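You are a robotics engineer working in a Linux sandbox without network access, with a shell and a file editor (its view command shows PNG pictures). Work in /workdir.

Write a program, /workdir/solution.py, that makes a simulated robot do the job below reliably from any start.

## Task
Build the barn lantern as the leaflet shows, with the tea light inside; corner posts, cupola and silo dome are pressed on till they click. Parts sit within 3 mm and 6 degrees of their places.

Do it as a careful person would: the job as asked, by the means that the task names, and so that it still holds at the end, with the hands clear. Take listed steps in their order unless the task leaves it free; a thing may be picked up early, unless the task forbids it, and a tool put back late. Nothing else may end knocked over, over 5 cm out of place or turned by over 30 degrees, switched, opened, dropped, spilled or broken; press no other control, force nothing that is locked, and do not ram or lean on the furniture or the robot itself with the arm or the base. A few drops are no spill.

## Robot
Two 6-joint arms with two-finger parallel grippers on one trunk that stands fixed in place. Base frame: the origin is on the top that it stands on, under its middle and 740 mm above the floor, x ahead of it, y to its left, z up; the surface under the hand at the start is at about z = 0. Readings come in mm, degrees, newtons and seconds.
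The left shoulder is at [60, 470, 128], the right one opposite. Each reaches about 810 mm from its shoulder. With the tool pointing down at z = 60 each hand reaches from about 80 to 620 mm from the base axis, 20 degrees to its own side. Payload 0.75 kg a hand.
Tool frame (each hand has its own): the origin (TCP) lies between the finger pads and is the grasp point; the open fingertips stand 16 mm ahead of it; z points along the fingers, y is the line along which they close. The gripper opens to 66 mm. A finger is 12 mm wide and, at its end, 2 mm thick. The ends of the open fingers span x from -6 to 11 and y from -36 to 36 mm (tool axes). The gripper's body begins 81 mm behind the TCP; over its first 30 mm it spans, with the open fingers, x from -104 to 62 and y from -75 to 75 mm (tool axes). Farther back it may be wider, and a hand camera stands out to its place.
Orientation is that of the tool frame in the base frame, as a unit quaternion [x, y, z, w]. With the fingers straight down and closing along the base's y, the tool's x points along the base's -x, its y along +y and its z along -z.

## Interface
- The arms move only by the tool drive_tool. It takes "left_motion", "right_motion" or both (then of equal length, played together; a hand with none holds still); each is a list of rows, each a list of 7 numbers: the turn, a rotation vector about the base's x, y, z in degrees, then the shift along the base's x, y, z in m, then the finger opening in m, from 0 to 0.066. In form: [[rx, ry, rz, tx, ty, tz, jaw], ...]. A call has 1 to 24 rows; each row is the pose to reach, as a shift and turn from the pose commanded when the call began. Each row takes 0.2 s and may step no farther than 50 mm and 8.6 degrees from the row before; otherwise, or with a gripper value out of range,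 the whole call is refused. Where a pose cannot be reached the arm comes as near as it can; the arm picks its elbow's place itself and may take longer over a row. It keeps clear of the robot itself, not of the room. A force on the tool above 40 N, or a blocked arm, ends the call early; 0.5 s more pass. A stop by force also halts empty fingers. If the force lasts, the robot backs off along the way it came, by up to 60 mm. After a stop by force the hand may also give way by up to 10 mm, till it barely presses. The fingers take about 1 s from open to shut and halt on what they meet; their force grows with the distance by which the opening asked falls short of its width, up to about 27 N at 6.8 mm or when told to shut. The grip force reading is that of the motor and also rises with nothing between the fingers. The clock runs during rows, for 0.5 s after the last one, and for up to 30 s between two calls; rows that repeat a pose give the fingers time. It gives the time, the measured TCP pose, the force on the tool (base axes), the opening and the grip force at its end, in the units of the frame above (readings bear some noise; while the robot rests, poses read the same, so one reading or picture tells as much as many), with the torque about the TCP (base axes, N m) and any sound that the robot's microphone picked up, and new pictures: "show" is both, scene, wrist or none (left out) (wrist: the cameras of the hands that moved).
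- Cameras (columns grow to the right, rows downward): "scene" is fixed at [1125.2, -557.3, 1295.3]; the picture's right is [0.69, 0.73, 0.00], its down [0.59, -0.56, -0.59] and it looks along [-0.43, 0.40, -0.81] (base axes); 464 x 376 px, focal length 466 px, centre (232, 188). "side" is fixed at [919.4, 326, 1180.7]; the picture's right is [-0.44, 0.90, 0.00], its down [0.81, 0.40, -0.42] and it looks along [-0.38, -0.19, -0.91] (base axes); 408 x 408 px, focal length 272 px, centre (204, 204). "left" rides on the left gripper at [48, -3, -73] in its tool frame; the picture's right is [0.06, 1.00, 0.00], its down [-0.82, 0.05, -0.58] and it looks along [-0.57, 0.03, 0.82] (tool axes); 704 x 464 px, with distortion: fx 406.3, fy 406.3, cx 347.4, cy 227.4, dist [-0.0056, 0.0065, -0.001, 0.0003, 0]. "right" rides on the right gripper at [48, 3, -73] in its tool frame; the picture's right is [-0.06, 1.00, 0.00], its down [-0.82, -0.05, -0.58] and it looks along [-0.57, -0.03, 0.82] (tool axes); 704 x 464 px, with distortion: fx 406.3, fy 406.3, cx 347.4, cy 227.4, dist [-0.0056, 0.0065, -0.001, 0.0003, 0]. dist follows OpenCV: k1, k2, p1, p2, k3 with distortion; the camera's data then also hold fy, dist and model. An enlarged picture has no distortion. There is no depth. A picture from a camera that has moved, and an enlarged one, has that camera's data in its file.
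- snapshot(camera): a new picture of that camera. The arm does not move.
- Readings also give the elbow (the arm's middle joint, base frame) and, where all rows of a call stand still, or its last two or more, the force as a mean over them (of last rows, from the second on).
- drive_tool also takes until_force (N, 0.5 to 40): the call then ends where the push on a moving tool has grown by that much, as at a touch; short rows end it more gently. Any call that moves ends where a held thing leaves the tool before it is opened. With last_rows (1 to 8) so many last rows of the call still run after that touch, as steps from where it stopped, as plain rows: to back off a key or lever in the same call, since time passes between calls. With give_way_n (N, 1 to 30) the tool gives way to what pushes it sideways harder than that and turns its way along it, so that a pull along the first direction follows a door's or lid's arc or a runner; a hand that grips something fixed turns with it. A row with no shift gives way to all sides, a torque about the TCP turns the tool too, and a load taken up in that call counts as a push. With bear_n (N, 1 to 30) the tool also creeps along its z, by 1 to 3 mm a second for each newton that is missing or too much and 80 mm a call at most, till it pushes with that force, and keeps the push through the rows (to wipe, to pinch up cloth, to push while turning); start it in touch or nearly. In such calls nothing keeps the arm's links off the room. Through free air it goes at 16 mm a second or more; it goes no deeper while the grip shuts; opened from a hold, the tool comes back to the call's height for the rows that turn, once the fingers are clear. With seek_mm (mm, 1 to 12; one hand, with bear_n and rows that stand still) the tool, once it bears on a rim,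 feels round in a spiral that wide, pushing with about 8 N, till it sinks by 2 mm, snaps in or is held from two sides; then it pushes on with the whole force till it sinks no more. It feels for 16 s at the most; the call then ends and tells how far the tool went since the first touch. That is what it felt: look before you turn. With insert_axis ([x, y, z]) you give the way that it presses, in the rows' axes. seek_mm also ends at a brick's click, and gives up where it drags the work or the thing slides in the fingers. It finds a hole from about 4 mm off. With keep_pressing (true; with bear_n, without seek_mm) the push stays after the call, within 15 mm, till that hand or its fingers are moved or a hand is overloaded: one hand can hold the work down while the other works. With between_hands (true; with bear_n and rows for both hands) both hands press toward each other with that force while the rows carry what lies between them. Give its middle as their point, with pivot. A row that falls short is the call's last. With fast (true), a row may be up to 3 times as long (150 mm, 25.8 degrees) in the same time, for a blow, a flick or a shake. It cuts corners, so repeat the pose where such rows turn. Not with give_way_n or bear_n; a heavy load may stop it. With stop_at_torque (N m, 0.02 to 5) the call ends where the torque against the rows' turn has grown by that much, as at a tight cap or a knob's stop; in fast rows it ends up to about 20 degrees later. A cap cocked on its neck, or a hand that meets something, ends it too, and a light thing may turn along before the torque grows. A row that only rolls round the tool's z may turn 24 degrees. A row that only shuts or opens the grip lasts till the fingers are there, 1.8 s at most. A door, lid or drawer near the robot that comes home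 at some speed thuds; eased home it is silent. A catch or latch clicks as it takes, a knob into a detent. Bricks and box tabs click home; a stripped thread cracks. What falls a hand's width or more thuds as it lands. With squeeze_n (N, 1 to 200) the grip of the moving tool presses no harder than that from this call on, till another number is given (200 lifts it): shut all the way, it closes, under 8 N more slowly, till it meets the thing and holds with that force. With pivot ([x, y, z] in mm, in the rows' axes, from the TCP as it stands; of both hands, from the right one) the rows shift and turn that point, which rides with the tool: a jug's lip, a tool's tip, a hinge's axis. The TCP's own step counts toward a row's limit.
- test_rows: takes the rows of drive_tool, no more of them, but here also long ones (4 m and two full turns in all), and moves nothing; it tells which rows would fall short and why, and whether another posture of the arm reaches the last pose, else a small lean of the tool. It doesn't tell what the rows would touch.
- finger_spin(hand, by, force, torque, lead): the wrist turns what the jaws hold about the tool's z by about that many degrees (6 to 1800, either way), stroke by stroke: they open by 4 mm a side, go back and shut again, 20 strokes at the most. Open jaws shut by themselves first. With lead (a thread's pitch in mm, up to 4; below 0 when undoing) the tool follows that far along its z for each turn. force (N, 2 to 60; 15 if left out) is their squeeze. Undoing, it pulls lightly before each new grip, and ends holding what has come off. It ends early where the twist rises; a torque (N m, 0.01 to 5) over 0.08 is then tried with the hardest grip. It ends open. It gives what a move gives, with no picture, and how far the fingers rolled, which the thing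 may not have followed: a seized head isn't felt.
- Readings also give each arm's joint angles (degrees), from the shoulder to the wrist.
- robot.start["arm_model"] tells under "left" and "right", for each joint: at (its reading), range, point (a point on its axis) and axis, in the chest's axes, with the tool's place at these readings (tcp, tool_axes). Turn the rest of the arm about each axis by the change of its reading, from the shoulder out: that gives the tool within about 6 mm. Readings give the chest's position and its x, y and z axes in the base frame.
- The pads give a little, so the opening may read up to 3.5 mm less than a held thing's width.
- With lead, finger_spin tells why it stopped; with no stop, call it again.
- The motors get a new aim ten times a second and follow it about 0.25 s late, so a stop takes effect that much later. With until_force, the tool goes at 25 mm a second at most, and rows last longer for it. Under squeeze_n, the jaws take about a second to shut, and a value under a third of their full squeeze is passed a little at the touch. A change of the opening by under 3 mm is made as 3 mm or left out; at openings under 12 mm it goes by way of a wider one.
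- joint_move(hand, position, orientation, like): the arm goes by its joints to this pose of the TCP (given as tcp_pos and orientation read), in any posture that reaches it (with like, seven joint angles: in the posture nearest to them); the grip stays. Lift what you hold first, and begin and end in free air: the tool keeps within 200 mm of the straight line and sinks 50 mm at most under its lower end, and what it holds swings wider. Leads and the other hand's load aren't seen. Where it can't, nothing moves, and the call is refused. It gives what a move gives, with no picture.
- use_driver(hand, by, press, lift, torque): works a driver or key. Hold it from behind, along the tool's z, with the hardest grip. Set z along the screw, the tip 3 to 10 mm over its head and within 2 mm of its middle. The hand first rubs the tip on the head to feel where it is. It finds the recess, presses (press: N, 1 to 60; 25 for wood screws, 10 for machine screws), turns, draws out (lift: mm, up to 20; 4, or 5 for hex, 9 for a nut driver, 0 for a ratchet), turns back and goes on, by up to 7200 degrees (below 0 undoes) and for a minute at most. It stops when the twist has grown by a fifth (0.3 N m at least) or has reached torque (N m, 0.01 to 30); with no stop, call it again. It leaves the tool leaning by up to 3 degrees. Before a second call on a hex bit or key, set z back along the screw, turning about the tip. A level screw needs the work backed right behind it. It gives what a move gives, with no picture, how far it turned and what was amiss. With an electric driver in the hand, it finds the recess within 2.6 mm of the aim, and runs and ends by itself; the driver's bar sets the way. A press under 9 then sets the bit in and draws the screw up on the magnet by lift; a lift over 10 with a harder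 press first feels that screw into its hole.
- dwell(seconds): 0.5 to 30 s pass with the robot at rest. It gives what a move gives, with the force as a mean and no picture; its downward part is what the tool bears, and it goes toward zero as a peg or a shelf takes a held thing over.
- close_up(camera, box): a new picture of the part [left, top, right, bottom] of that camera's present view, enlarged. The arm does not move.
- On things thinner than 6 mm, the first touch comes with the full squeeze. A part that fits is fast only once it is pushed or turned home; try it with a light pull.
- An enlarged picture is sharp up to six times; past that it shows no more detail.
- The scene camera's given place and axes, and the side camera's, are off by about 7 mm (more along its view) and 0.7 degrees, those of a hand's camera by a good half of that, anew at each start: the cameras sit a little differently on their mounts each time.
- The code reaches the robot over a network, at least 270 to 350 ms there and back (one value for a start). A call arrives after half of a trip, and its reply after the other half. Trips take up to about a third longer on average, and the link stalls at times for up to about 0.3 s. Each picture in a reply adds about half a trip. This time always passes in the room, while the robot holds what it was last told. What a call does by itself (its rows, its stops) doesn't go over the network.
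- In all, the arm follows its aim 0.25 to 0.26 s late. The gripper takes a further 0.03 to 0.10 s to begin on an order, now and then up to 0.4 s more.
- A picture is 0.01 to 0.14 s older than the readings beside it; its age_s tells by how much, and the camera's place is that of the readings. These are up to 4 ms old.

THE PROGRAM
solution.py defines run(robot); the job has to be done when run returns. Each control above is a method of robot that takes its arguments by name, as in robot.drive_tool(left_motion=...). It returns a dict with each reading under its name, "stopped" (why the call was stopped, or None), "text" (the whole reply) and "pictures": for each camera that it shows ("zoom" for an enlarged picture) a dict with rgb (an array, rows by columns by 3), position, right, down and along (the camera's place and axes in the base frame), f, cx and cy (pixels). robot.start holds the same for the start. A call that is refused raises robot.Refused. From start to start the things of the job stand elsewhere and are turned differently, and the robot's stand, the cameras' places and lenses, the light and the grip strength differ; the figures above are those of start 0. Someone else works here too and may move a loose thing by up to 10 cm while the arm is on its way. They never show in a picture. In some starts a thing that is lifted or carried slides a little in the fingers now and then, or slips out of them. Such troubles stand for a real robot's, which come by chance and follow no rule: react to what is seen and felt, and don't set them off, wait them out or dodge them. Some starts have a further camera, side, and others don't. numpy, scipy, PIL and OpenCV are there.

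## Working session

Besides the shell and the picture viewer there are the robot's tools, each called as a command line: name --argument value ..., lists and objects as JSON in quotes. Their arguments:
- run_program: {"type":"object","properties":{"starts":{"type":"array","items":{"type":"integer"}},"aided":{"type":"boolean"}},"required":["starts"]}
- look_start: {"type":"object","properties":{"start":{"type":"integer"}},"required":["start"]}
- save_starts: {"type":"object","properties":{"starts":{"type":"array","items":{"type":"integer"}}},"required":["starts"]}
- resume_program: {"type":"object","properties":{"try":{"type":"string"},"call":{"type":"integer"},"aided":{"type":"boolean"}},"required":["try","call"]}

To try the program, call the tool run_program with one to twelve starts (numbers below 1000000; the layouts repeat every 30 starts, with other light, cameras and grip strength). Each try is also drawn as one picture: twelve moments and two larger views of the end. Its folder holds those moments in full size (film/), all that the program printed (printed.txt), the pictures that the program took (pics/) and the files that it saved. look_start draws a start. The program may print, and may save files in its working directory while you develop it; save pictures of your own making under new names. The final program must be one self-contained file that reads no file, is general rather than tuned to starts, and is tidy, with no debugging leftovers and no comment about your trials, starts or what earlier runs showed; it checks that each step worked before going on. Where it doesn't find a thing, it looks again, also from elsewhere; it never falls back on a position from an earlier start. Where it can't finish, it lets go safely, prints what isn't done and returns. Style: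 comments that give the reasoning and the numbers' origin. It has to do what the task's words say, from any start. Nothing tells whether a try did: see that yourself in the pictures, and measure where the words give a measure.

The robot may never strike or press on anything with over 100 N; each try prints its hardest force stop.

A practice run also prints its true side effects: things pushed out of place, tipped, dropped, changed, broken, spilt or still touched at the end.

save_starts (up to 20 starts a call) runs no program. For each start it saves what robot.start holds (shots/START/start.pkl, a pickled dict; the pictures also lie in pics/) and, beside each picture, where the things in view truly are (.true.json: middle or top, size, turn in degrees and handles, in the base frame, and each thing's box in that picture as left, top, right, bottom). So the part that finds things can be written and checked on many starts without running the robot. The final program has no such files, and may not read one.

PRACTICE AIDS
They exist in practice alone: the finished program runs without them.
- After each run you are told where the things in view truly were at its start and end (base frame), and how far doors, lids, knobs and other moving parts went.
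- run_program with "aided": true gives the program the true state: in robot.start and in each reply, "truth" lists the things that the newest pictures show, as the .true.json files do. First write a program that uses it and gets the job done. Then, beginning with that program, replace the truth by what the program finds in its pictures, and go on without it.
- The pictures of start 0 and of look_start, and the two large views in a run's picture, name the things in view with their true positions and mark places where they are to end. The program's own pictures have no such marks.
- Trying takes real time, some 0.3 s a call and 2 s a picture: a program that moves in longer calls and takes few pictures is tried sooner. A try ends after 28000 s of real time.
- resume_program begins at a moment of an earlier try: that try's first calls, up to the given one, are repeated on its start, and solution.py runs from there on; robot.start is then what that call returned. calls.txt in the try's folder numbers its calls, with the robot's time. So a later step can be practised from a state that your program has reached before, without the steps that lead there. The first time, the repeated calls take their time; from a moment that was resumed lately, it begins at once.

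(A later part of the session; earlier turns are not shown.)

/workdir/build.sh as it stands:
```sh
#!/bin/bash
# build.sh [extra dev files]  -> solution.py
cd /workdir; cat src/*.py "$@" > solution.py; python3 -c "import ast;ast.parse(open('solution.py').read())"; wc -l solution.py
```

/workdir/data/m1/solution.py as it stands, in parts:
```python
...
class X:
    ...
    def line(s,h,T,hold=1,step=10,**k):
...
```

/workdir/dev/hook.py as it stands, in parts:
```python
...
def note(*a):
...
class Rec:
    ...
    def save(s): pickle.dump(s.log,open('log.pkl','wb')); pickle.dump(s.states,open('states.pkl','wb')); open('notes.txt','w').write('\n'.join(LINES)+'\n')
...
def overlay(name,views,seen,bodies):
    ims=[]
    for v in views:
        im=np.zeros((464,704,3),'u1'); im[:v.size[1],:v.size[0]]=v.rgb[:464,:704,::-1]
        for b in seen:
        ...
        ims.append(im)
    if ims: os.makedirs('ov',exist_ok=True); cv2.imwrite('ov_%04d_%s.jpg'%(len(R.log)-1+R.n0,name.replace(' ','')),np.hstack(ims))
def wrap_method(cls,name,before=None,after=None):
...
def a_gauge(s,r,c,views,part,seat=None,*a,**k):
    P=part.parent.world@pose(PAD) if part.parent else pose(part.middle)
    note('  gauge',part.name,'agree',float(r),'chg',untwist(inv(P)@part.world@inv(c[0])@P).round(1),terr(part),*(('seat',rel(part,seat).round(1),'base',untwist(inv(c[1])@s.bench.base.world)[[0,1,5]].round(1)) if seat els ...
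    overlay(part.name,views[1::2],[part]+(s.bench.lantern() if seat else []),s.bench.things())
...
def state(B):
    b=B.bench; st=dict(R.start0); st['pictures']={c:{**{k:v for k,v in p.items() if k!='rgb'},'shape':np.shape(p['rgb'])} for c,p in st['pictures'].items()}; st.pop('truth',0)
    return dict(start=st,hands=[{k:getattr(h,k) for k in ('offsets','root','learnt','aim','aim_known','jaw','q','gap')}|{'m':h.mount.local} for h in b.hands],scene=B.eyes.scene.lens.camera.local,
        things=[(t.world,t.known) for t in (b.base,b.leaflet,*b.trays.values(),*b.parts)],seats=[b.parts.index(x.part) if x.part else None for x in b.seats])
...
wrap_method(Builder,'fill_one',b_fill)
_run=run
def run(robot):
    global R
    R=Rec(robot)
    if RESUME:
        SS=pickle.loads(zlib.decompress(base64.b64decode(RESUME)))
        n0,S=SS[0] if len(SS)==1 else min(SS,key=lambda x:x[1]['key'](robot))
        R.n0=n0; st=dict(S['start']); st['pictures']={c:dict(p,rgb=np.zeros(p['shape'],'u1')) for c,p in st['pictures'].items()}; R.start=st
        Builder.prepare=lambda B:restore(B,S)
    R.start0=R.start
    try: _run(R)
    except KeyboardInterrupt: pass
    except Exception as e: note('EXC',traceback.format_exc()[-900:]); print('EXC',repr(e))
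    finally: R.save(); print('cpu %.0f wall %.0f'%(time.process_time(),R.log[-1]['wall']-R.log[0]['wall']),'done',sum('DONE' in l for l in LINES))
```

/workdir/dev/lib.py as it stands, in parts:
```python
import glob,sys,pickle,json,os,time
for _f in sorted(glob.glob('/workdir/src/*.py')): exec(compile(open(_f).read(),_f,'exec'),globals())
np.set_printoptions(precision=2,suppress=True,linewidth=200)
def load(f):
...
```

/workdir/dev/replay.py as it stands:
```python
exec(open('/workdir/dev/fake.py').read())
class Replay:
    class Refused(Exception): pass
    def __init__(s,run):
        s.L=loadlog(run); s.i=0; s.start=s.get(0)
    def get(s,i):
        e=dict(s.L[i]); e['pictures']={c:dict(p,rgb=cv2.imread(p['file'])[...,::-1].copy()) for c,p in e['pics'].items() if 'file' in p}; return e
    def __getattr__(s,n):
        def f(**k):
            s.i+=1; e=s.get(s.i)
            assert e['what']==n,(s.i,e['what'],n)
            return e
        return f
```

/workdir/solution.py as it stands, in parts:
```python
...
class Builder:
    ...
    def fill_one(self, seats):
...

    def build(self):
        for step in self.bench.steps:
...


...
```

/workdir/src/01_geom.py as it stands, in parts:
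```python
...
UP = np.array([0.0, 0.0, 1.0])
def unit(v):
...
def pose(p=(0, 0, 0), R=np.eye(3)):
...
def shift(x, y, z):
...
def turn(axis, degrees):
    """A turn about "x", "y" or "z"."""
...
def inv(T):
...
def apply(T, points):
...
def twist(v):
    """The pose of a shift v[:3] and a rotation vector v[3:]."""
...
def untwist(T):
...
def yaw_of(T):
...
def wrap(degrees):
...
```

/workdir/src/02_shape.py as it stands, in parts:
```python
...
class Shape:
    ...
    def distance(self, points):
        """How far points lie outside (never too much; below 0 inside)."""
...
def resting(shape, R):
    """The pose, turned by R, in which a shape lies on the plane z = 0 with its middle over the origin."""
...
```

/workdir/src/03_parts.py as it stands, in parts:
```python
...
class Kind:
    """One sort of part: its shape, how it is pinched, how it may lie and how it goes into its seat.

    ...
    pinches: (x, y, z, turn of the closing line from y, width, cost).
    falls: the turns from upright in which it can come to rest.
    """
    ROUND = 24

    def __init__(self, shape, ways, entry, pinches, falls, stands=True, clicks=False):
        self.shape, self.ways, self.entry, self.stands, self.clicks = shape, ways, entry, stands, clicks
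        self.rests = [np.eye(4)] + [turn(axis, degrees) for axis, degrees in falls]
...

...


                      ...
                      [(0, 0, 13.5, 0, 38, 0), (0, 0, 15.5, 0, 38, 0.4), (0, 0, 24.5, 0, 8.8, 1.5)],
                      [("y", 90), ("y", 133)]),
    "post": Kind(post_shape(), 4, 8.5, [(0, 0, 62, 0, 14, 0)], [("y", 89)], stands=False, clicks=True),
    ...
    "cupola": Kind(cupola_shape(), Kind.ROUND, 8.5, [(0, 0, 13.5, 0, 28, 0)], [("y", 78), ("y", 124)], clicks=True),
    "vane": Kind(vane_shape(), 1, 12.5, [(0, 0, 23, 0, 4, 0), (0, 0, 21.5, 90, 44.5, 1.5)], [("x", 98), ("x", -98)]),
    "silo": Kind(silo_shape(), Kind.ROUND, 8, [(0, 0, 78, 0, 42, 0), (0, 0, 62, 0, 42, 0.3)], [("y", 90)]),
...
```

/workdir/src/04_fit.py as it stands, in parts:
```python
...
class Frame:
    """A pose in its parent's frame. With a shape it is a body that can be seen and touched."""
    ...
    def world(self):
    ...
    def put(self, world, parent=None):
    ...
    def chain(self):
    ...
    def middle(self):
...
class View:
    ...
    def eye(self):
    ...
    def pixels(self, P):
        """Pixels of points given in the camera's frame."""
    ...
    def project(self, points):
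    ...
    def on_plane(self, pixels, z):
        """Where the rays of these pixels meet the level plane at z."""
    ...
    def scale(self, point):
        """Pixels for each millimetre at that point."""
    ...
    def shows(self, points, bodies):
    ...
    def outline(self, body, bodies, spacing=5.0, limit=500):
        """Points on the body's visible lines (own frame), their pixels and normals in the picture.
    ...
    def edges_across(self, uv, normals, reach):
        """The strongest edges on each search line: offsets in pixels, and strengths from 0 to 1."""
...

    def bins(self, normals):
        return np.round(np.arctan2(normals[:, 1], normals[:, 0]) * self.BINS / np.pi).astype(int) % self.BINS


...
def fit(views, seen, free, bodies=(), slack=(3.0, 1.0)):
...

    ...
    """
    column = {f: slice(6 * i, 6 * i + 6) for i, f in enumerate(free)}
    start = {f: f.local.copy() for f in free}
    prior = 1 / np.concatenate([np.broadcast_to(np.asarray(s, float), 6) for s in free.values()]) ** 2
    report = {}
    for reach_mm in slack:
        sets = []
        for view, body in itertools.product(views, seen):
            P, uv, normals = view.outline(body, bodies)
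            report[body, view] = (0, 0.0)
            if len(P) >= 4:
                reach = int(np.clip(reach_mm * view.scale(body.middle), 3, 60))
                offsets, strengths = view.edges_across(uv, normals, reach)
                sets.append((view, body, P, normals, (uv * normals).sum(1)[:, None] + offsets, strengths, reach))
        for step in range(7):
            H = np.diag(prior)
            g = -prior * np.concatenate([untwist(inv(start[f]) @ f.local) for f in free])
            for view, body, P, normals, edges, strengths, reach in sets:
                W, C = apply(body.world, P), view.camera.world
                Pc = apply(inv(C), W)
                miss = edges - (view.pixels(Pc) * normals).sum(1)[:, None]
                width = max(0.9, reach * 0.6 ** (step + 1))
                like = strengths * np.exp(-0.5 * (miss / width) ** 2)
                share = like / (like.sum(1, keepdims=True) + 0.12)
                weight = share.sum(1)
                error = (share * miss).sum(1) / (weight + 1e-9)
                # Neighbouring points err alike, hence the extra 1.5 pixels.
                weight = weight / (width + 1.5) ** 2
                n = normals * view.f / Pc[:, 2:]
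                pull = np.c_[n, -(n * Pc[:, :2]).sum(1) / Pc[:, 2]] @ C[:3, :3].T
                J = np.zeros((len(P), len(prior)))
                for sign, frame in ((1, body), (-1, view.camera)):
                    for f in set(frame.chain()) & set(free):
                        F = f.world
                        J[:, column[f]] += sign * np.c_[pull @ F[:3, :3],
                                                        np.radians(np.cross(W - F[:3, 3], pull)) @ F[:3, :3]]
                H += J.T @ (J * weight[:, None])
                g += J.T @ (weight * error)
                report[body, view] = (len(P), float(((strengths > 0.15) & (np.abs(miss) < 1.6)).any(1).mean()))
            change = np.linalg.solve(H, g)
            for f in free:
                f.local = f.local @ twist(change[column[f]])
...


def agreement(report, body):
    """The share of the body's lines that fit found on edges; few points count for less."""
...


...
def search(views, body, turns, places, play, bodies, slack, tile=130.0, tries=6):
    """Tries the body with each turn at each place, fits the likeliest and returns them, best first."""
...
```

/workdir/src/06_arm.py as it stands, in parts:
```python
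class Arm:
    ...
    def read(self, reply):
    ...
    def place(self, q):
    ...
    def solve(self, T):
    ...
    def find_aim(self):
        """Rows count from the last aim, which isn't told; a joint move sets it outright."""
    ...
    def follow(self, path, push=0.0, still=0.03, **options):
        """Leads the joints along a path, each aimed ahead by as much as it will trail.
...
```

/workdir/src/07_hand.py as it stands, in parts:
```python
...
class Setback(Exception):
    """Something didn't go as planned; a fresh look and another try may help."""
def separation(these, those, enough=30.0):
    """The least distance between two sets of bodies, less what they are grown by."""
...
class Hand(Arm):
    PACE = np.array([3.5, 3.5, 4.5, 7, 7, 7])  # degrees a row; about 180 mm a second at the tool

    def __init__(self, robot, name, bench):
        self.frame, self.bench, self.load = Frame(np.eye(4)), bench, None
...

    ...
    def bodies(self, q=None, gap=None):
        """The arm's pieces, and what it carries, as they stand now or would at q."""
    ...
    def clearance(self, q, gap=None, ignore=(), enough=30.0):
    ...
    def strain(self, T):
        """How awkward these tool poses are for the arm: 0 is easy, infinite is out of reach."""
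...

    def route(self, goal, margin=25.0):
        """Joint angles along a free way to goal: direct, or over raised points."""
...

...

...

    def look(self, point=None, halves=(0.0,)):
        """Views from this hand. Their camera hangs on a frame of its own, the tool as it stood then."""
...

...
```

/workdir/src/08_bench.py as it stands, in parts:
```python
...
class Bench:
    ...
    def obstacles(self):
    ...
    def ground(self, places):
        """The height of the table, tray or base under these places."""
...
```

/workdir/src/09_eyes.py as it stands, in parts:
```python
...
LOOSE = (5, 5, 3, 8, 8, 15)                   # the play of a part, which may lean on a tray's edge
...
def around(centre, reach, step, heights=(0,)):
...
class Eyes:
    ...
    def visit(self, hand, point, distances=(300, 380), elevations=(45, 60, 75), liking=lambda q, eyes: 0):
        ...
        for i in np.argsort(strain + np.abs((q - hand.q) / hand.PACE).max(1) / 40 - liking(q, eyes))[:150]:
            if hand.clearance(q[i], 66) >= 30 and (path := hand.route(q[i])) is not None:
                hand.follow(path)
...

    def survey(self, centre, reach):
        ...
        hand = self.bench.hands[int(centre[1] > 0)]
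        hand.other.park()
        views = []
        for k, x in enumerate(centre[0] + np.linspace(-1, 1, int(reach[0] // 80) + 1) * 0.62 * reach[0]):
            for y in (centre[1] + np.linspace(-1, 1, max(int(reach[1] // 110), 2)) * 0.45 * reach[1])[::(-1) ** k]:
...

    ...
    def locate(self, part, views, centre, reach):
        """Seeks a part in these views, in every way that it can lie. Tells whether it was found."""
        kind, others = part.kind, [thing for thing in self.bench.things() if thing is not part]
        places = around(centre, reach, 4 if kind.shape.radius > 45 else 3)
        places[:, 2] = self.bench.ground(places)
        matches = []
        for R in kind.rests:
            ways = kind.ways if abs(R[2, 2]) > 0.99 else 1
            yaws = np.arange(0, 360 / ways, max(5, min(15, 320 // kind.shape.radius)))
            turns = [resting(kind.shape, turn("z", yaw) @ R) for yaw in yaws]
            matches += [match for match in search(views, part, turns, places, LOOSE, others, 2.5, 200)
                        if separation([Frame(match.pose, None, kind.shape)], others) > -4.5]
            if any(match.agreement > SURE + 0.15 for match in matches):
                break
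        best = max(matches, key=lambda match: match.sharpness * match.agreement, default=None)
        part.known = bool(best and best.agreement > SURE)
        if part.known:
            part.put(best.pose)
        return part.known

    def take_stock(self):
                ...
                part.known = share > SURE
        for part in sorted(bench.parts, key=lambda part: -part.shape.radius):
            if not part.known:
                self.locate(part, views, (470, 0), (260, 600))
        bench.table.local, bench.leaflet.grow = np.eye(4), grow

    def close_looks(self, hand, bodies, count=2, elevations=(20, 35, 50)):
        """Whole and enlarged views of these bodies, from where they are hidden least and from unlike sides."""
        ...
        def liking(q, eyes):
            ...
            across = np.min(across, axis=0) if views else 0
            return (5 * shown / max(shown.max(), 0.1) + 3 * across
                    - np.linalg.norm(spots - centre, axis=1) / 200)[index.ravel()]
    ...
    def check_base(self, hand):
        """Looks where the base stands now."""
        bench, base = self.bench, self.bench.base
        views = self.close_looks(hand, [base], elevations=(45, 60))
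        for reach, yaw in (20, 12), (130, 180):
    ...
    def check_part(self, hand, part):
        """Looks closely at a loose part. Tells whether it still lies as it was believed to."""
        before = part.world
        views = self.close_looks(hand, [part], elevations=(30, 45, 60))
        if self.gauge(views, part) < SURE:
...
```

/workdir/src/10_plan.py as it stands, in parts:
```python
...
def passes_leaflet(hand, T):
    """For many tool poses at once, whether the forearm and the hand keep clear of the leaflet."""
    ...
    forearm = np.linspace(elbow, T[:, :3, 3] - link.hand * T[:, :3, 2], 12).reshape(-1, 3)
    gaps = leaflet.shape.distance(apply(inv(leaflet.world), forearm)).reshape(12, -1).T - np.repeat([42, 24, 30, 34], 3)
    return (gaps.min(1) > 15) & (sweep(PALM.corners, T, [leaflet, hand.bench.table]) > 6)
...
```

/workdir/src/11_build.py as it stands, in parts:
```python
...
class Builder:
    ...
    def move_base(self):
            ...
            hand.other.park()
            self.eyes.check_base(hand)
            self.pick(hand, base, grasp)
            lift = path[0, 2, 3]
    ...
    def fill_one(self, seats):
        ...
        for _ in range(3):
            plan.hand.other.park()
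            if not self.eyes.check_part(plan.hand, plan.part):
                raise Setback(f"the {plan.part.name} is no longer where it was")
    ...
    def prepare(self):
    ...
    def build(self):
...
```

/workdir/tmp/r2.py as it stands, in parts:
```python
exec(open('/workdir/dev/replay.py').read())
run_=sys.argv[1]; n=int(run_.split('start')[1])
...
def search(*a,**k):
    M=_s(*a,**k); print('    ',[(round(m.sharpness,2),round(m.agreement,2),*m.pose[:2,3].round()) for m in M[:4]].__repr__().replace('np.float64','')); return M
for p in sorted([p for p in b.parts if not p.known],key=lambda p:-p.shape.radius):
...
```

run_program --starts '[0,1,2]' --aided true

```text
start 0: the program ran to its end; ended at 314 s after 142 calls; force stops 0; side effects: none; picture: runs/015_start0/film.png
truly, at the start (base frame, mm): barn yard base middle [508.0, -4.0, 7.0], turned -146.0 degrees; led tea light middle [560.0, -379.0, 27.0], turned 129.0 degrees; barn side wall middle [524.0, -236.0, 40.0], turned 102.0 degrees; barn side wall middle [556.0, 210.0, 40.0], turned 85.0 degrees; barn door wall middle [510.0, -368.0, 60.0], turned 102.0 degrees; barn rear wall middle [527.0, 339.0, 60.0], turned 85.0 degrees; barn roof middle [408.0, -307.0, 43.0], turned 15.0 degrees; fish weather vane middle [267.0, 270.0, 15.0], turned 72.0 degrees; barn silo middle [482.0, 319.0, 58.0], turned -81.0 degrees; picket fence middle [481.0, 211.0, 28.0], turned 85.0 degrees; barn corner post middle [625.0, -379.0, 45.0], turned 102.0 degrees; barn corner post middle [639.0, 364.0, 45.0], turned 85.0 degrees; barn corner post middle [614.0, -325.0, 45.0], turned 102.0 degrees; barn corner post middle [635.0, 309.0, 45.0], turned 85.0 degrees; barn cupola middle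 [363.0, 321.0, 14.0], turned 133.0 degrees; silo dome middle [652.0, 208.0, 20.0], turned -89.0 degrees
truly, at the end (base frame, mm): barn yard base middle [451.0, -6.0, 7.0], turned 154.0 degrees; led tea light middle [560.0, -379.0, 27.0], turned 129.0 degrees; barn side wall middle [524.0, -236.0, 40.0], turned 102.0 degrees; barn side wall middle [556.0, 210.0, 40.0], turned 85.0 degrees; barn door wall middle [510.0, -368.0, 60.0], turned 102.0 degrees; barn rear wall middle [527.0, 339.0, 60.0], turned 85.0 degrees; barn roof middle [408.0, -307.0, 43.0], turned 15.0 degrees; fish weather vane middle [267.0, 270.0, 15.0], turned 72.0 degrees; barn silo middle [482.0, 319.0, 58.0], turned -81.0 degrees; picket fence middle [481.0, 211.0, 28.0], turned 85.0 degrees; barn corner post middle [625.0, -379.0, 45.0], turned 102.0 degrees; barn corner post middle [639.0, 364.0, 45.0], turned 85.0 degrees; barn corner post middle [614.0, -325.0, 45.0], turned 102.0 degrees; barn corner post middle [635.0, 309.0, 45.0], turned 85.0 degrees; barn cupola middle [363.0, 321.0, 14.0], turned 133.0 degrees; silo dome middle [652.0, 208.0, 20.0], turned -89.0 degrees
EXC Setback('the left hand finds no free way')
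cpu 120 wall 424 done 0

start 1: the program ran to its end; ended at 337 s after 159 calls; force stops 0; side effects: bl light is still touched; picture: runs/015_start1/film.png
truly, at the start (base frame, mm): barn yard base middle [533.0, -11.0, 7.0], turned 94.0 degrees; led tea light middle [685.0, -313.0, 23.0], turned -44.0 degrees; barn side wall middle [561.0, -219.0, 40.0], turned 91.0 degrees; barn side wall middle [548.0, 195.0, 40.0], turned 93.0 degrees; barn door wall middle [523.0, -346.0, 60.0], turned 91.0 degrees; barn rear wall middle [501.0, 319.0, 60.0], turned 93.0 degrees; barn roof middle [448.0, -241.0, 43.0], turned 91.0 degrees; fish weather vane middle [368.0, 97.0, 15.0], turned 151.0 degrees; barn silo middle [446.0, 293.0, 58.0], turned -18.0 degrees; picket fence middle [473.0, 186.0, 28.0], turned 93.0 degrees; barn corner post middle [634.0, -377.0, 45.0], turned 91.0 degrees; barn corner post middle [609.0, 358.0, 45.0], turned 93.0 degrees; barn corner post middle [633.0, -322.0, 45.0], turned 91.0 degrees; barn corner post middle [612.0, 303.0, 45.0], turned 93.0 degrees; barn cupola middle [344.0, 289.0, 14.0], turned -73.0 degrees; silo dome middle [667.0, 149.0, 18.0], turned -118.0 degrees
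truly, at the end (base frame, mm): barn yard base middle [422.0, -24.0, 7.0], turned 96.0 degrees; led tea light middle [685.0, -314.0, 43.0], turned -45.0 degrees; barn side wall middle [561.0, -219.0, 40.0], turned 91.0 degrees; barn side wall middle [548.0, 195.0, 40.0], turned 93.0 degrees; barn door wall middle [523.0, -346.0, 60.0], turned 91.0 degrees; barn rear wall middle [501.0, 319.0, 60.0], turned 93.0 degrees; barn roof middle [448.0, -241.0, 43.0], turned 91.0 degrees; fish weather vane middle [367.0, 98.0, 15.0], turned 153.0 degrees; barn silo middle [446.0, 293.0, 58.0], turned -18.0 degrees; picket fence middle [473.0, 186.0, 28.0], turned 93.0 degrees; barn corner post middle [634.0, -377.0, 45.0], turned 91.0 degrees; barn corner post middle [609.0, 358.0, 45.0], turned 93.0 degrees; barn corner post middle [633.0, -322.0, 45.0], turned 91.0 degrees; barn corner post middle [612.0, 303.0, 45.0], turned 93.0 degrees; barn cupola middle [344.0, 289.0, 14.0], turned -73.0 degrees; silo dome middle [667.0, 149.0, 18.0], turned -118.0 degrees
EXC Setback('the right hand finds no free way')
cpu 142 wall 469 done 0

start 2: the program ran to its end; ended at 311 s after 146 calls; force stops 0; side effects: bl light is still touched; picture: runs/015_start2/film.png
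truly, at the start (base frame, mm): barn yard base middle [467.0, 89.0, 7.0], turned -103.0 degrees; led tea light middle [541.0, -277.0, 27.0], turned -129.0 degrees; barn side wall middle [517.0, -151.0, 40.0], turned 90.0 degrees; barn side wall middle [558.0, 292.0, 40.0], turned 83.0 degrees; barn door wall middle [477.0, -278.0, 60.0], turned 90.0 degrees; barn rear wall middle [533.0, 423.0, 60.0], turned 83.0 degrees; barn roof middle [406.0, -135.0, 43.0], turned -31.0 degrees; fish weather vane middle [413.0, 272.0, 23.0], turned 158.0 degrees; barn silo middle [586.0, 447.0, 58.0], turned 169.0 degrees; picket fence middle [483.0, 296.0, 28.0], turned 83.0 degrees; barn corner post middle [587.0, -311.0, 45.0], turned 90.0 degrees; barn corner post middle [646.0, 443.0, 45.0], turned 83.0 degrees; barn corner post middle [587.0, -256.0, 45.0], turned 90.0 degrees; barn corner post middle [640.0, 388.0, 45.0], turned 83.0 degrees; barn cupola middle [364.0, 324.0, 14.0], turned 173.0 degrees; silo dome middle [659.0, 319.0, 20.0], turned -125.0 degrees
truly, at the end (base frame, mm): barn yard base middle [405.0, 61.0, 7.0], turned 83.0 degrees; led tea light middle [540.0, -277.0, 49.0], turned -129.0 degrees; barn side wall middle [517.0, -151.0, 40.0], turned 90.0 degrees; barn side wall middle [558.0, 292.0, 40.0], turned 83.0 degrees; barn door wall middle [477.0, -278.0, 60.0], turned 90.0 degrees; barn rear wall middle [533.0, 423.0, 60.0], turned 83.0 degrees; barn roof middle [406.0, -135.0, 43.0], turned -31.0 degrees; fish weather vane middle [413.0, 272.0, 23.0], turned 158.0 degrees; barn silo middle [586.0, 447.0, 58.0], turned 169.0 degrees; picket fence middle [483.0, 296.0, 28.0], turned 83.0 degrees; barn corner post middle [587.0, -311.0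, 45.0], turned 90.0 degrees; barn corner post middle [646.0, 443.0, 45.0], turned 83.0 degrees; barn corner post middle [587.0, -256.0, 45.0], turned 90.0 degrees; barn corner post middle [640.0, 388.0, 45.0], turned 83.0 degrees; barn cupola middle [364.0, 324.0, 14.0], turned 173.0 degrees; silo dome middle [659.0, 319.0, 20.0], turned -125.0 degrees
EXC Setback('the right hand finds no free way')
cpu 123 wall 448 done 0
```

```bash
cd /workdir && ls runs/015_start0 && for i in 0 1 2; do grep -v '^ *File\|\^\^' runs/015_start$i/notes.txt | cut -c1-420; done
```

```text
calls.txt
film
film.png
log.pkl
notes.txt
pics
printed.txt
solution.py
states.pkl
  96  198.2   locate roof True [ 408. -309.   43.] err [ 0.2 -1.9 -0.2] tilt 0/0
  96  198.2   locate silo True [481. 317.  58.] err [-1.2 -2.2 -0.4] tilt 1/0
  96  198.2   locate vane True [382. 325.  12.] err [115.4  55.   -3.3] tilt 6/0
  96  198.2   locate tea light True [ 560. -380.   28.] err [-0.4 -1.1  0.9] tilt 1/0
  96  198.2   locate dome True [651. 207.  19.] err [-1.5 -1.5 -0.7] tilt 3/0
  96  198.2   locate cupola True [362. 319.  14.] err [-1.1 -1.9 -0.2] tilt 76/78
  96  198.2 stock tea light:err [-0.4 -1.1  0.9] tilt 1/0 roof:err [ 0.2 -1.9 -0.2] tilt 0/0 cupola:err [-1.1 -1.9 -0.2] tilt 76/78 vane:err [115.4  55.   -3.3] tilt 6/0 silo:err [-1.2 -2.2 -0.4] tilt 1/0 dome:err [-1.5 -1.5 -0.7] tilt 3/0 ('right', [1.4, -0.0, 0.4, -4.3, -0.9, -2.3]) ('left', [0.6, -0.2, 0.1, -1.7, 0.6, 0.5])
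  96  198.2 STEP tea light 1
 102  240.7   base at [507.  -6.   7.] -146 chg [-0.1 -0.1 -0.  -0.   0.   0.1] err [-1.1 -1.9  0.1] tilt 0/0
 119  267.8   picked base gap 14.20 off [-0.4 -0.4 -0.4  0.1  0.   0. ]
 132  288.6   base at [450.  -8.   7.] 154 chg [ 0.8 -1.   0.4 -0.2  0.   1. ] err [-0.7 -1.9  0.1] tilt 0/0
 141  310.9   base at [450.  -8.   7.] 154 chg [ 0.1  0.   0.   0.   0.  -0.2] err [-0.8 -1.9  0.2] tilt 0/0
 142  314.1 EXC .py", line 1889, in run
    try: _run(R)
    builder.build()
    self.fill_one(seats)
    r=f(s,*a,**k)
    self.move_base()
    self.pick(hand, base, grasp)
    r=f(s,*a,**k)
    hand.travel(hand.solve(part.world @ grasp.tool @ shift(0, 0, -APPROACH))[0])
    raise Setback(f"the {self.name} hand finds no free way")
<run_path>.Setback: the left hand finds no free way

  92  183.1   locate roof True [ 458. -241.   43.] err [ 9.7  0.5 -0.4] tilt 0/0
  92  183.1   locate silo True [456. 293.  58.] err [10.   0.4 -0.3] tilt 1/0
  92  183.1   locate vane True [377.  97.  15.] err [ 9.4  0.2 -0.2] tilt 1/0
  92  183.1   locate tea light True [ 694. -312.   24.] err [9.2 0.6 0.7] tilt 18/19
  92  183.1   locate dome True [670. 150.  12.] err [ 3.3  0.8 -6.2] tilt 175/19
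  92  183.1   locate cupola True [354. 289.  14.] err [ 9.6  0.  -0.2] tilt 76/78
  92  183.1 stock tea light:err [9.2 0.6 0.7] tilt 18/19 roof:err [ 9.7  0.5 -0.4] tilt 0/0 cupola:err [ 9.6  0.  -0.2] tilt 76/78 vane:err [ 9.4  0.2 -0.2] tilt 1/0 silo:err [10.   0.4 -0.3] tilt 1/0 dome:err [ 3.3  0.8 -6.2] tilt 175/19 ('right', [0.3, 0.6, -0.8, -1.1, -1.6, -0.2]) ('left', [-0.5, 0.6, -0.5, 1.9, -1.9, -1.6])
  92  183.1 STEP tea light 1
  98  224.8   base at [543. -11.   7.] 94 chg [ 0.3 -0.1 -0.  -0.   0.   0. ] err [9.6 0.4 0.1] tilt 0/0
 119  254.1   picked base gap 14.10 off [-1.3 -0.2 -0.7 -0.  -0.3  0.3]
 133  278.9   base at [431. -24.   7.] 96 chg [ 1.1 -1.5 -2.3  0.2 -0.1  1.4] err [ 9.5 -0.3  0.1] tilt 0/0
 142  302.5   gauge tea light agree 0.91 chg [-0.2 -2.7 -0.2  0.   1.  -0.9] err [ 9.1 -2.1  0.6] tilt 19/19
 142  302.5 CARRY tea light right cost 4.50 slant 40 from [ 694. -315.   24.] to [434. -52.  25.] 
 158  334.3   picked tea light gap 34.90 off [-0.8 -2.1 -1.6  0.1  0.2  0.1]
 159  336.4 EXC Traceback (most recent call last):
    try: _run(R)
    builder.build()
    self.fill_one(seats)
    r=f(s,*a,**k)
    self.carry_out(plan)
    r=f(s,*a,**k)
    hand.travel(hand.solve(self.tool_for(plan, seat.entry + HOVER))[0])
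    raise Setback(f"the {self.name} hand finds no free way")
<run_path>.Setback: the right hand finds no free way

  84  166.5   locate roof True [ 405. -136.   43.] err [-0.7 -1.2 -0.1] tilt 0/0
  84  166.5   locate silo True [587. 445.  57.] err [ 1.  -1.6 -0.5] tilt 1/0
  84  166.5   locate vane True [376. 279.  13.] err [-37.    7.3  -9.8] tilt 14/0
  84  166.5   locate tea light True [ 540. -278.   27.] err [-0.8 -1.  -0.4] tilt 1/0
  84  166.5   locate dome True [660. 317.  19.] err [ 0.8 -1.9 -0.6] tilt 1/0
  84  166.5   locate cupola True [365. 322.  14.] err [ 0.8 -1.9 -0.3] tilt 77/77
  84  166.5 stock tea light:err [-0.8 -1.  -0.4] tilt 1/0 roof:err [-0.7 -1.2 -0.1] tilt 0/0 cupola:err [ 0.8 -1.9 -0.3] tilt 77/77 vane:err [-37.    7.3  -9.8] tilt 14/0 silo:err [ 1.  -1.6 -0.5] tilt 1/0 dome:err [ 0.8 -1.9 -0.6] tilt 1/0 ('right', [0.3, 0.3, -0.7, -1.2, 1.1, 2.8]) ('left', [0.4, -0.3, 0.6, -1.3, -1.1, 0.7])
  84  166.5 STEP tea light 1
  90  207.7   base at [468.  88.   7.] -103 chg [-0.1  0.2 -0.  -0.  -0.   0. ] err [ 0.6 -1.5  0.1] tilt 0/0
 102  225.3   picked base gap 47.90 off [-0.1 -0.1 -0.8  0.1  0.1 -0.2]
 115  253.2   base at [405.  59.   7.] 83 chg [-0.8  3.5  1.   0.3  0.4  6.1] err [ 0.4 -1.7  0.2] tilt 0/0
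 122  272.5   gauge tea light agree 0.93 chg [-1.3 -0.3  1.9  0.4  0.4  0.1] err [-2.1 -1.3  1.4] tilt 0/0
 122  272.5 CARRY tea light right cost 1.60 slant 10 from [ 539. -278.   28.] to [402.  32.  25.] 
 145  308.4   picked tea light gap 35.00 off [-2.5 -0.5 -0.4 -0.1 -0.1 -0.1]
 146  310.5 EXC Traceback (most recent call last):
    try: _run(R)
    builder.build()
    self.fill_one(seats)
    r=f(s,*a,**k)
    self.carry_out(plan)
    r=f(s,*a,**k)
    hand.travel(hand.solve(self.tool_for(plan, seat.entry + HOVER))[0])
    raise Setback(f"the {self.name} hand finds no free way")
<run_path>.Setback: the right hand finds no free way
```

```bash
cd /workdir && find runs/015_start1 runs/015_start2 -name 'ov*'; ls runs/015_start1/pics | tail -8; ls runs/015_start1/pics | wc -l; du -sh runs/015_start1; df -h . | tail -1
```

```text
runs/015_start1/ov
runs/015_start1/ov_0142_tealight.jpg
runs/015_start2/ov
runs/015_start2/ov_0122_tealight.jpg
168_right.json
168_right.png
169_zoom.json
169_zoom.png
174_right.json
174_right.png
175_zoom.json
175_zoom.png
132
31M	runs/015_start1
/dev/vda        252G  1.9G   80G   3% /
```

```bash
cd /workdir && python3 mont.py tmp/a.png 1 1 runs/015_start1/ov_0142_tealight.jpg runs/015_start2/ov_0122_tealight.jpg
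```

```text
(no output)
```

View /workdir/tmp/a.png

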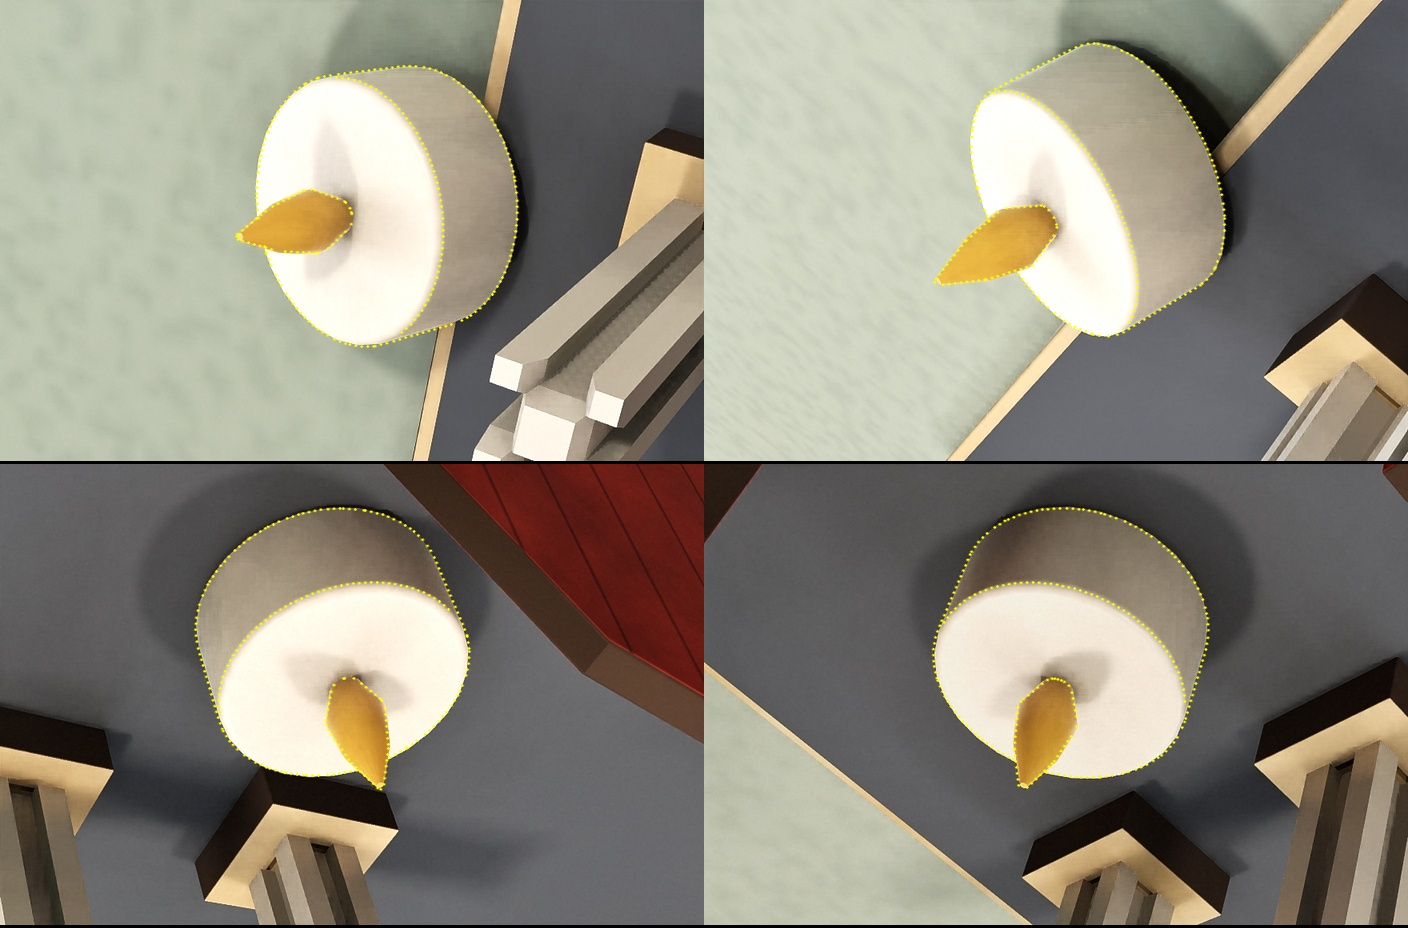

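```bash
cd /workdir && cat > tmp/r3.py <<'EOF'
exec(open('/workdir/dev/replay.py').read())
r=Replay(sys.argv[1]); B=Builder(r)
_t=Hand.travel
def t(s,goal):
    try: _t(s,goal)
    except Setback:
        for h in B.bench.hands: h.robot=None; h.camera.robot=None; h.reply=None
        pickle.dump((B.bench,s,goal),open('tmp/route%s.pkl'%sys.argv[1][-1],'wb'))
        names=['f','f','palm','fore','upper','load']
        for q in (s.q,goal):
            print(q,[(n,getattr(o,'name','table'),round(d,1)) for n,a in zip(names,s.bodies(q)) for o in B.bench.obstacles() if (d:=separation([a],[o]))<28].__repr__().replace('np.float64',''))
        sys.exit()
Hand.travel=t
B.prepare(); B.build()
EOF
export OMP_NUM_THREADS=1 OPENBLAS_NUM_THREADS=1; (python3 tmp/r3.py runs/015_start0;python3 tmp/r3.py runs/015_start2) & python3 tmp/r3.py runs/015_start1; wait
```

```text
[-43.09  50.12  37.57 -12.37  79.24 133.07] []
[ -57.16   42.56   54.89    1.65   82.05 -121.28] [('f', 'leaflet', (21.9)), ('palm', 'leaflet', (25.5)), ('fore', 'leaflet', (-5.8))]
[11.93 52.43 42.44  6.36 65.12 -1.64] [('f', 'tray', (23.5)), ('f', 'post', (17.4)), ('f', 'post', (5.8)), ('f', 'tray', (25.6)), ('f', 'post', (6.8)), ('palm', 'post', (15.1)), ('palm', 'post', (11.4)), ('load', 'table', (19.2)), ('load', 'tray', (14.2)), ('load', 'post', (22.1))]
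[  33.98   45.84   60.7    42.21   80.41 -101.96] [('f', 'base', (17.8)), ('f', 'base', (18.1)), ('fore', 'leaflet', (21.8)), ('load', 'base', (14.3))]
[  23.83   29.26   81.01   -5.1    60.48 -145.49] [('f', 'tray', (27.9)), ('f', 'post', (18.5)), ('f', 'post', (26.9)), ('f', 'door wall', (17.4)), ('palm', 'door wall', (18.4)), ('load', 'tray', (16.5)), ('load', 'post', (21.7)), ('load', 'post', (22.8))]
[  56.49   50.72   42.75   -1.98   76.24 -163.45] [('f', 'base', (23.0)), ('f', 'base', (23.0)), ('load', 'base', (14.3))]
```

```bash
cd /workdir && cat > dev/sub.py <<'EOF'
def sub(f,a,b):
    f=f if '/' in f else [x for x in __import__('glob').glob('/workdir/src/*.py') if f in x.split('/')[-1]][0]
    s=open(f).read(); assert s.count(a)==1,(f,a,s.count(a)); open(f,'w').write(s.replace(a,b))
def between(f,a,z,b):
    f=f if '/' in f else [x for x in __import__('glob').glob('/workdir/src/*.py') if f in x.split('/')[-1]][0]
    s=open(f).read(); assert s.count(a)==1,(f,a,s.count(a)); i=s.index(a); j=s.index(z,i+1) if z else len(s); open(f,'w').write(s[:i]+b+s[j:])
EOF
python3 - <<'EOF'
exec(open('/workdir/dev/sub.py').read())
between('07_hand','    def route(self','    def look(self','''    def way_out(self, q, gap):
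        """Short straight steps from a tight spot to where the hand is free. The list begins with q."""
        T, first = self.place(q), self.clearance(q, gap)
        back, inward = -T[:3, 2], unit((self.link.shoulder - T[:3, 3]) * (1, 1, 0))
        ways = [(min(first, self.MARGIN), [q])]
        for direction in (UP, back, UP + back, 2 * UP + inward, UP + 2 * inward) if first < self.MARGIN else ():
            path, room = [q], first
            while len(path) < 12 and room < self.MARGIN:
                P = pose(12 * len(path) * unit(direction)) @ T
                path = path + [self.solve(P)[0]]
                room, before = self.clearance(path[-1], gap), room
                if self.strain(P) == np.inf or room < min(first, before, 12) - 1.5:
                    break
                ways.append((min(room, self.MARGIN), path))
        return max(ways, key=lambda way: way[0] - len(way[1]) / 2)[1]

    def route(self, goal):
        """Joint angles along a free way to goal: out of a tight spot, over raised points if need be, and in."""
        def raised(q, up, back):
            T = self.place(q)
            inward = unit((self.link.shoulder - T[:3, 3]) * (1, 1, 0))
            return np.r_[self.solve(pose(up * UP + back * inward) @ T)[0][:3], q[3:]]

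        gap = max(self.gap, self.jaw)
        way_out, way_in = self.way_out(self.q, gap), self.way_out(goal, gap)[::-1]
        ends = way_out[-1], way_in[0]
        first, last = (self.clearance(q, gap) for q in ends)
        lifts = [None, (50, 0), (30, 80), (100, 40), (90, 150), (170, 110), (170, 220)]
        ways = [[ends[0], *[raised(q, *lift) for q, lift in zip(ends, pair) if lift], ends[1]]
                for pair in itertools.product(lifts, lifts)]
        rows = lambda way: np.r_[0, np.cumsum(np.abs(np.diff(way, axis=0) / self.PACE).max(1))]
        for margin, way in itertools.product((self.MARGIN, 12), sorted(ways, key=lambda way: rows(way)[-1])):
            marks = rows(way) * self.MARGIN / margin  # a narrow way is taken more slowly
            n = int(marks[-1]) + 3
            pace = np.minimum(np.minimum(np.arange(n), np.arange(n)[::-1]) + 1, 3)  # eased at both ends
            at = np.cumsum(pace) / pace.sum() * marks[-1]
            path = np.array([np.interp(at, marks, joint) for joint in np.transpose(way)]).T
            # Near its ends a way need only be as free as they are.
            need = np.minimum(margin, np.minimum(first + 3 * at, last + 3 * (marks[-1] - at))) - 2
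            if path[:, 2].min() > min(25, self.q[2] - 1) and all(
                    self.clearance(q, gap, enough=least) >= least for q, least in zip(path, need)):
                return [*way_out[1:], *path, *way_in[1:]]
        return None

    def travel(self, goal):
        path = self.route(goal)
        if path is None and not self.other.load and (aside := self.other.route(self.other.rest)):
            self.other.follow(aside)
            path = self.route(goal)
        if path is None:
            raise Setback(f"the {self.name} hand finds no free way")
        self.learnt *= 0.5  # it holds only in part for another posture
        self.follow(path)

    def park(self):
        if np.abs(self.q - self.rest).max() > 5:
            self.travel(self.rest)
        if not self.aim_known:
            self.find_aim()

''')
sub('09_eyes','(path := hand.route(q[i])) is not None:','(path := hand.route(q[i])):')
# scale freedom
between('04_fit','    column = {f: slice','def agreement','''    column = {f: slice(6 * i, 6 * i + 6) for i, f in enumerate(free)}
    start = {f: f.local.copy() for f in free}
    # Sizes are known only to some tenths of a millimetre, so a small thing's size says little about its distance.
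    swell = np.zeros(len(seen))
    prior = 1 / np.r_[np.ravel(list(free.values())), [0.3 / body.shape.radius ** 1.15 for body in seen]] ** 2
    report = {}
    for reach_mm in slack:
        sets = []
        for view, (k, body) in itertools.product(views, enumerate(seen)):
            P, uv, normals = view.outline(body, bodies)
            report[body, view] = (0, 0.0)
            if len(P) >= 4:
                reach = int(np.clip(reach_mm * view.scale(body.middle), 3, 60))
                offsets, strengths = view.edges_across(uv, normals, reach)
                sets.append((view, k, P, normals, (uv * normals).sum(1)[:, None] + offsets, strengths, reach))
        for step in range(7):
            H = np.diag(prior)
            g = -prior * np.concatenate([untwist(inv(start[f]) @ f.local) for f in free] + [swell])
            for view, k, P, normals, edges, strengths, reach in sets:
                body, C = seen[k], view.camera.world
                W = apply(body.world, P + swell[k] * (P - body.shape.middle))
                Pc = apply(inv(C), W)
                miss = edges - (view.pixels(Pc) * normals).sum(1)[:, None]
                width = max(0.9, 0.15 * view.f[0] / Pc[0, 2], reach * 0.6 ** (step + 1))
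                like = strengths * np.exp(-0.5 * (miss / width) ** 2)
                share = like / (like.sum(1, keepdims=True) + 0.12)
                weight = share.sum(1)
                error = (share * miss).sum(1) / (weight + 1e-9)
                # Neighbouring points err alike, hence the extra 1.5 pixels.
                weight = weight / (width + 1.5) ** 2
                n = normals * view.f / Pc[:, 2:]
                pull = np.c_[n, -(n * Pc[:, :2]).sum(1) / Pc[:, 2]] @ C[:3, :3].T
                J = np.zeros((len(P), len(prior)))
                J[:, k - len(seen)] = (pull * (W - body.middle)).sum(1)
                for sign, frame in ((1, body), (-1, view.camera)):
                    for f in set(frame.chain()) & set(free):
                        F = f.world
                        J[:, column[f]] += sign * np.c_[pull @ F[:3, :3],
                                                        np.radians(np.cross(W - F[:3, 3], pull)) @ F[:3, :3]]
                H += J.T @ (J * weight[:, None])
                g += J.T @ (weight * error)
                near = np.abs(miss) < max(1.6, 0.25 * view.f[0] / Pc[0, 2])
                report[body, view] = (len(P), float(((strengths > 0.15) & near).any(1).mean()))
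            change = np.linalg.solve(H, g)
            swell += change[-len(seen):]
            for f in free:
                f.local = f.local @ twist(change[column[f]])
    for body, s in zip(seen, swell):
        body.swell = s
    return report


''')
sub('04_fit','''    def bins(self''','''    def tinted(self, points, hue):
        """Which points are seen within about 7 mm of a strong colour with this hue, in degrees."""
        h, s, v = cv2.split(cv2.cvtColor(self.smooth / 255, cv2.COLOR_RGB2HSV))
        mask = np.uint8((np.abs(wrap(h - hue)) < 22) & (s > 0.4) & (v > 0.12))
        mask = cv2.dilate(mask, np.ones((int(14 * self.scale(self.on_plane(self.size / 2, 0)[0])) + 1,) * 2, np.uint8))
        columns, rows = np.clip(self.project(points), 0, self.size - 1).astype(int).T
        return mask[rows, columns] > 0

    def bins(self''')
sub('03_parts','stands=True, clicks=False):\n        self.shape, self.ways, self.entry, self.stands, self.clicks = shape, ways, entry, stands, clicks',
 'stands=True, clicks=False, hue=None):\n        self.shape, self.ways, self.entry = shape, ways, entry\n        self.stands, self.clicks, self.hue = stands, clicks, hue')
sub('03_parts','in which it can come to rest.\n','in which it can come to rest. hue: a strong colour at its middle.\n')
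sub('03_parts','[("y", 90), ("y", 133)]),','[("y", 90), ("y", 133)], hue=38),')
sub('03_parts','[("x", 98), ("x", -98)]),','[("x", 98), ("x", -98)],\n                 hue=207),')
between('09_eyes','        places = around(centre, reach, 4 if','        best = max(matches','''        places = around(centre, reach, 4 if kind.shape.radius > 45 else 3)
        raised = places + self.bench.ground(places)[:, None] * UP
        matches = []
        leaning = [(turn("y", 18), places)] * (kind.ways == Kind.ROUND)  # with one side on a tray's edge
        for R, spots in [(R, raised) for R in kind.rests] + leaning:
            ways = kind.ways if abs(R[2, 2]) > 0.99 else 1
            yaws = np.arange(0, 360 / ways, max(5, min(15, 320 // kind.shape.radius)))
            turns = [resting(kind.shape, turn("z", yaw) @ R) for yaw in yaws]
            if kind.hue:
                middles = spots + apply(turns[0], kind.shape.middle)
                spots = spots[sum(view.shows(middles, others) * (view.tinted(middles, kind.hue) - 0.45) for view in views) > 0]
            if len(spots) and all(match.agreement < CERTAIN for match in matches):
                matches += [match for match in search(views, part, turns, spots, LOOSE, others, 2.5, 200)
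                            if separation([Frame(match.pose, None, kind.shape)], others) > -4.5]
''')
sub('09_eyes','''        if part.known:
            part.put(best.pose)
        return part.known
''','''        if part.known:
            part.put(best.pose)
        return best.agreement if part.known else 0.0
''')
sub('09_eyes','Tells whether it was found."""','Returns the agreement; 0 if not found."""')
sub('09_eyes','LEVEL = ','CERTAIN = 0.85\nLEVEL = ')
sub('09_eyes','''        for part in sorted(bench.parts, key=lambda part: -part.shape.radius):
            if not part.known:
                self.locate(part, views, (470, 0), (260, 600))
        bench.table.local, bench.leaflet.grow = np.eye(4), grow
''','''        doubtful = [part for part in sorted(bench.parts, key=lambda part: -part.shape.radius)
                    if not part.known and self.locate(part, views, (470, 0), (280, 620)) < CERTAIN]
        bench.table.local, bench.leaflet.grow = np.eye(4), grow
        for part in doubtful:
            if part.known:
                self.check_part(bench.hands[int(part.middle[1] > 0)], part)
''')
sub('09_eyes','''        before = part.world
        views = self.close_looks(hand, [part], elev''','''        hand.other.park()
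        before = part.world
        views = self.close_looks(hand, [part], elev''')
sub('09_eyes','''        views = self.close_looks(hand, [base], elev''','''        hand.other.park()
        views = self.close_looks(hand, [base], elev''')
sub('11_build','''            hand.other.park()
            self.eyes.check_base(hand)
''','''            self.eyes.check_base(hand)
''')
sub('11_build','''            plan.hand.other.park()
''','')
sub('09_eyes','+ 3 * across','+ 4 * across')
sub('10_plan','np.repeat([42, 24, 30, 34], 3)','np.repeat([52, 36, 36, 38], 3)')
sub('dev/hook.py',"'agree',float(r),","'agree',float(r),'swell',float(100*part.swell),")
sub('dev/hook.py',"os.makedirs('ov',exist_ok=True); ","")
EOF
cat > tmp/r4.py <<'EOF'
exec(open('/workdir/dev/replay.py').read())
for i in '012':
    b,h,goal=pickle.load(open(f'tmp/route{i}.pkl','rb')); t0=time.time(); p=h.route(goal)
    print(i,p and [round(h.clearance(q)) for q in p],time.time()-t0, passes_leaflet(h,h.place(goal)[None]),passes_leaflet(h,(h.place(goal)@shift(0,0,45))[None]))
    if i=='0':
        f=h.bodies(goal)[3]; d=b.leaflet.shape.distance(apply(inv(b.leaflet.world)@f.world,f.shape.cloud)); print(d.min(),f.shape.cloud[d.argmin()], f.shape.distance(apply(inv(f.world)@b.leaflet.world,b.leaflet.shape.cloud)).min(),b.leaflet.world[:3,3],yaw_of(b.leaflet.world))
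EOF
OMP_NUM_THREADS=1 python3 tmp/r4.py
```

```text
Traceback (most recent call last):
  File "/workdir/tmp/r4.py", line 3, in <module>
    b,h,goal=pickle.load(open(f'tmp/route{i}.pkl','rb')); t0=time.time(); p=h.route(goal)
                                                                            ~~~~~~~^^^^^^
  File "/workdir/src/07_hand.py", line 129, in route
    way_out, way_in = self.way_out(self.q, gap), self.way_out(goal, gap)[::-1]
                      ~~~~~~~~~~~~^^^^^^^^^^^^^
  File "/workdir/src/07_hand.py", line 109, in way_out
    ways = [(min(first, self.MARGIN), [q])]
                        ^^^^^^^^^^^
AttributeError: 'Hand' object has no attribute 'MARGIN'
```

```bash
cd /workdir && python3 - <<'EOF'
exec(open('/workdir/dev/sub.py').read())
sub('07_hand','a second at the tool\n','a second at the tool\n    MARGIN = 25.0                              # at that pace it strays from its way by up to 15 mm\n')
EOF
OMP_NUM_THREADS=1 python3 tmp/r4.py
```

```text
0 [30, 30, 30, 30, 30, 30, 30, 30, 30, 30, 30, 30, 30, 30, 30, 30, 30, 30, 30, 30, 30, 30, 30, 30, 30, 30, 30, 30, 30, 30, 30, 30, 30, 30, 30, 30, 30, 30, 30, 30, 29, 23, 16, 10, 3, -2, -6, -6] 0.2555367946624756 [False] [False]
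6.22822755353954 [ 32.14 -45.   -45.  ] 6.209824851887646 [291.29 -16.54   0.  ] -7.420585465651044
1 [8, 12, 13, 13, 11, 18, 26, 30, 30, 30, 30, 30, 30, 30, 30, 30, 30, 30, 29, 23, 30, 30, 30, 28, 28, 28, 23, 14] 0.20122075080871582 [ True] [ True]
2 [16, 19, 23, 26, 24, 30, 30, 30, 30, 30, 30, 30, 30, 30, 30, 30, 30, 30, 30, 26, 14] 0.15721559524536133 [ True] [ True]
```

```bash
cd /workdir && python3 - <<'EOF'
exec(open('/workdir/dev/sub.py').read())
between('11_build','    def build(self',None,'''    def recover(self):
        """After a setback: sets down what a hand still holds, and takes both hands out of the way."""
        for hand in self.bench.hands:
            if hand.load:
                raise RuntimeError("still holding")
        for hand in self.bench.hands:
            hand.park()

    def build(self):
        for step in self.bench.steps:
            setbacks = 0
            while seats := [seat for seat in step if not seat.part]:
                try:
                    self.fill_one(seats)
                except Setback as setback:
                    print(f"Setback: {setback}.")
                    setbacks += 1
                    if setbacks > 3:
                        raise
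                    self.recover()
        for hand in self.bench.hands:
            hand.park()
''')
sub('dev/hook.py',"n0,S=SS[0] if len(SS)==1 else min(SS,key=lambda x:x[1]['key'](robot))","n0,S=min(SS,key=lambda x:abs(x[1]['clock']-robot.start['clock']))")
sub('dev/hook.py',"return dict(start=st,","return dict(start=st,clock=R.clock,")
sub('dev/hook.py',"_run=run\n","""_print=print
def print(*a):
    note('PRINT',*a)
_run=run
""")
sub('dev/hook.py',"note('EXC',traceback.format_exc()[-900:]); print('EXC',repr(e))","note('EXC',*[f.name+':'+f.line[:50] for f in traceback.extract_tb(e.__traceback__)[-4:] if f.name!='g'],repr(e)); _print('EXC',repr(e))")
sub('dev/hook.py',"R.save(); print('cpu","R.save(); _print('cpu")
EOF
cat > dev/resume.py <<'EOF'
# resume.py run:call ... [stop=expr]  -> builds solution.py for resume_program
import sys,pickle,zlib,base64,os
SS=[];extra=''
for a in sys.argv[1:]:
    if a.startswith('stop='): extra+='STOP_AFTER=lambda s,p:%s\n'%a[5:]; continue
    if a.endswith('.py'): extra+=open(a).read(); continue
    r,n=a.split(':'); SS.append((int(n),pickle.load(open(f'runs/{r}/states.pkl','rb'))[int(n)]))
open('tmp/res.py','w').write(('RESUME=%r\n'%base64.b64encode(zlib.compress(pickle.dumps(SS))).decode() if SS else '')+extra)
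os.system('./build.sh dev/hook.py tmp/res.py')
EOF
./build.sh dev/hook.py
```

```text
1954 solution.py
```

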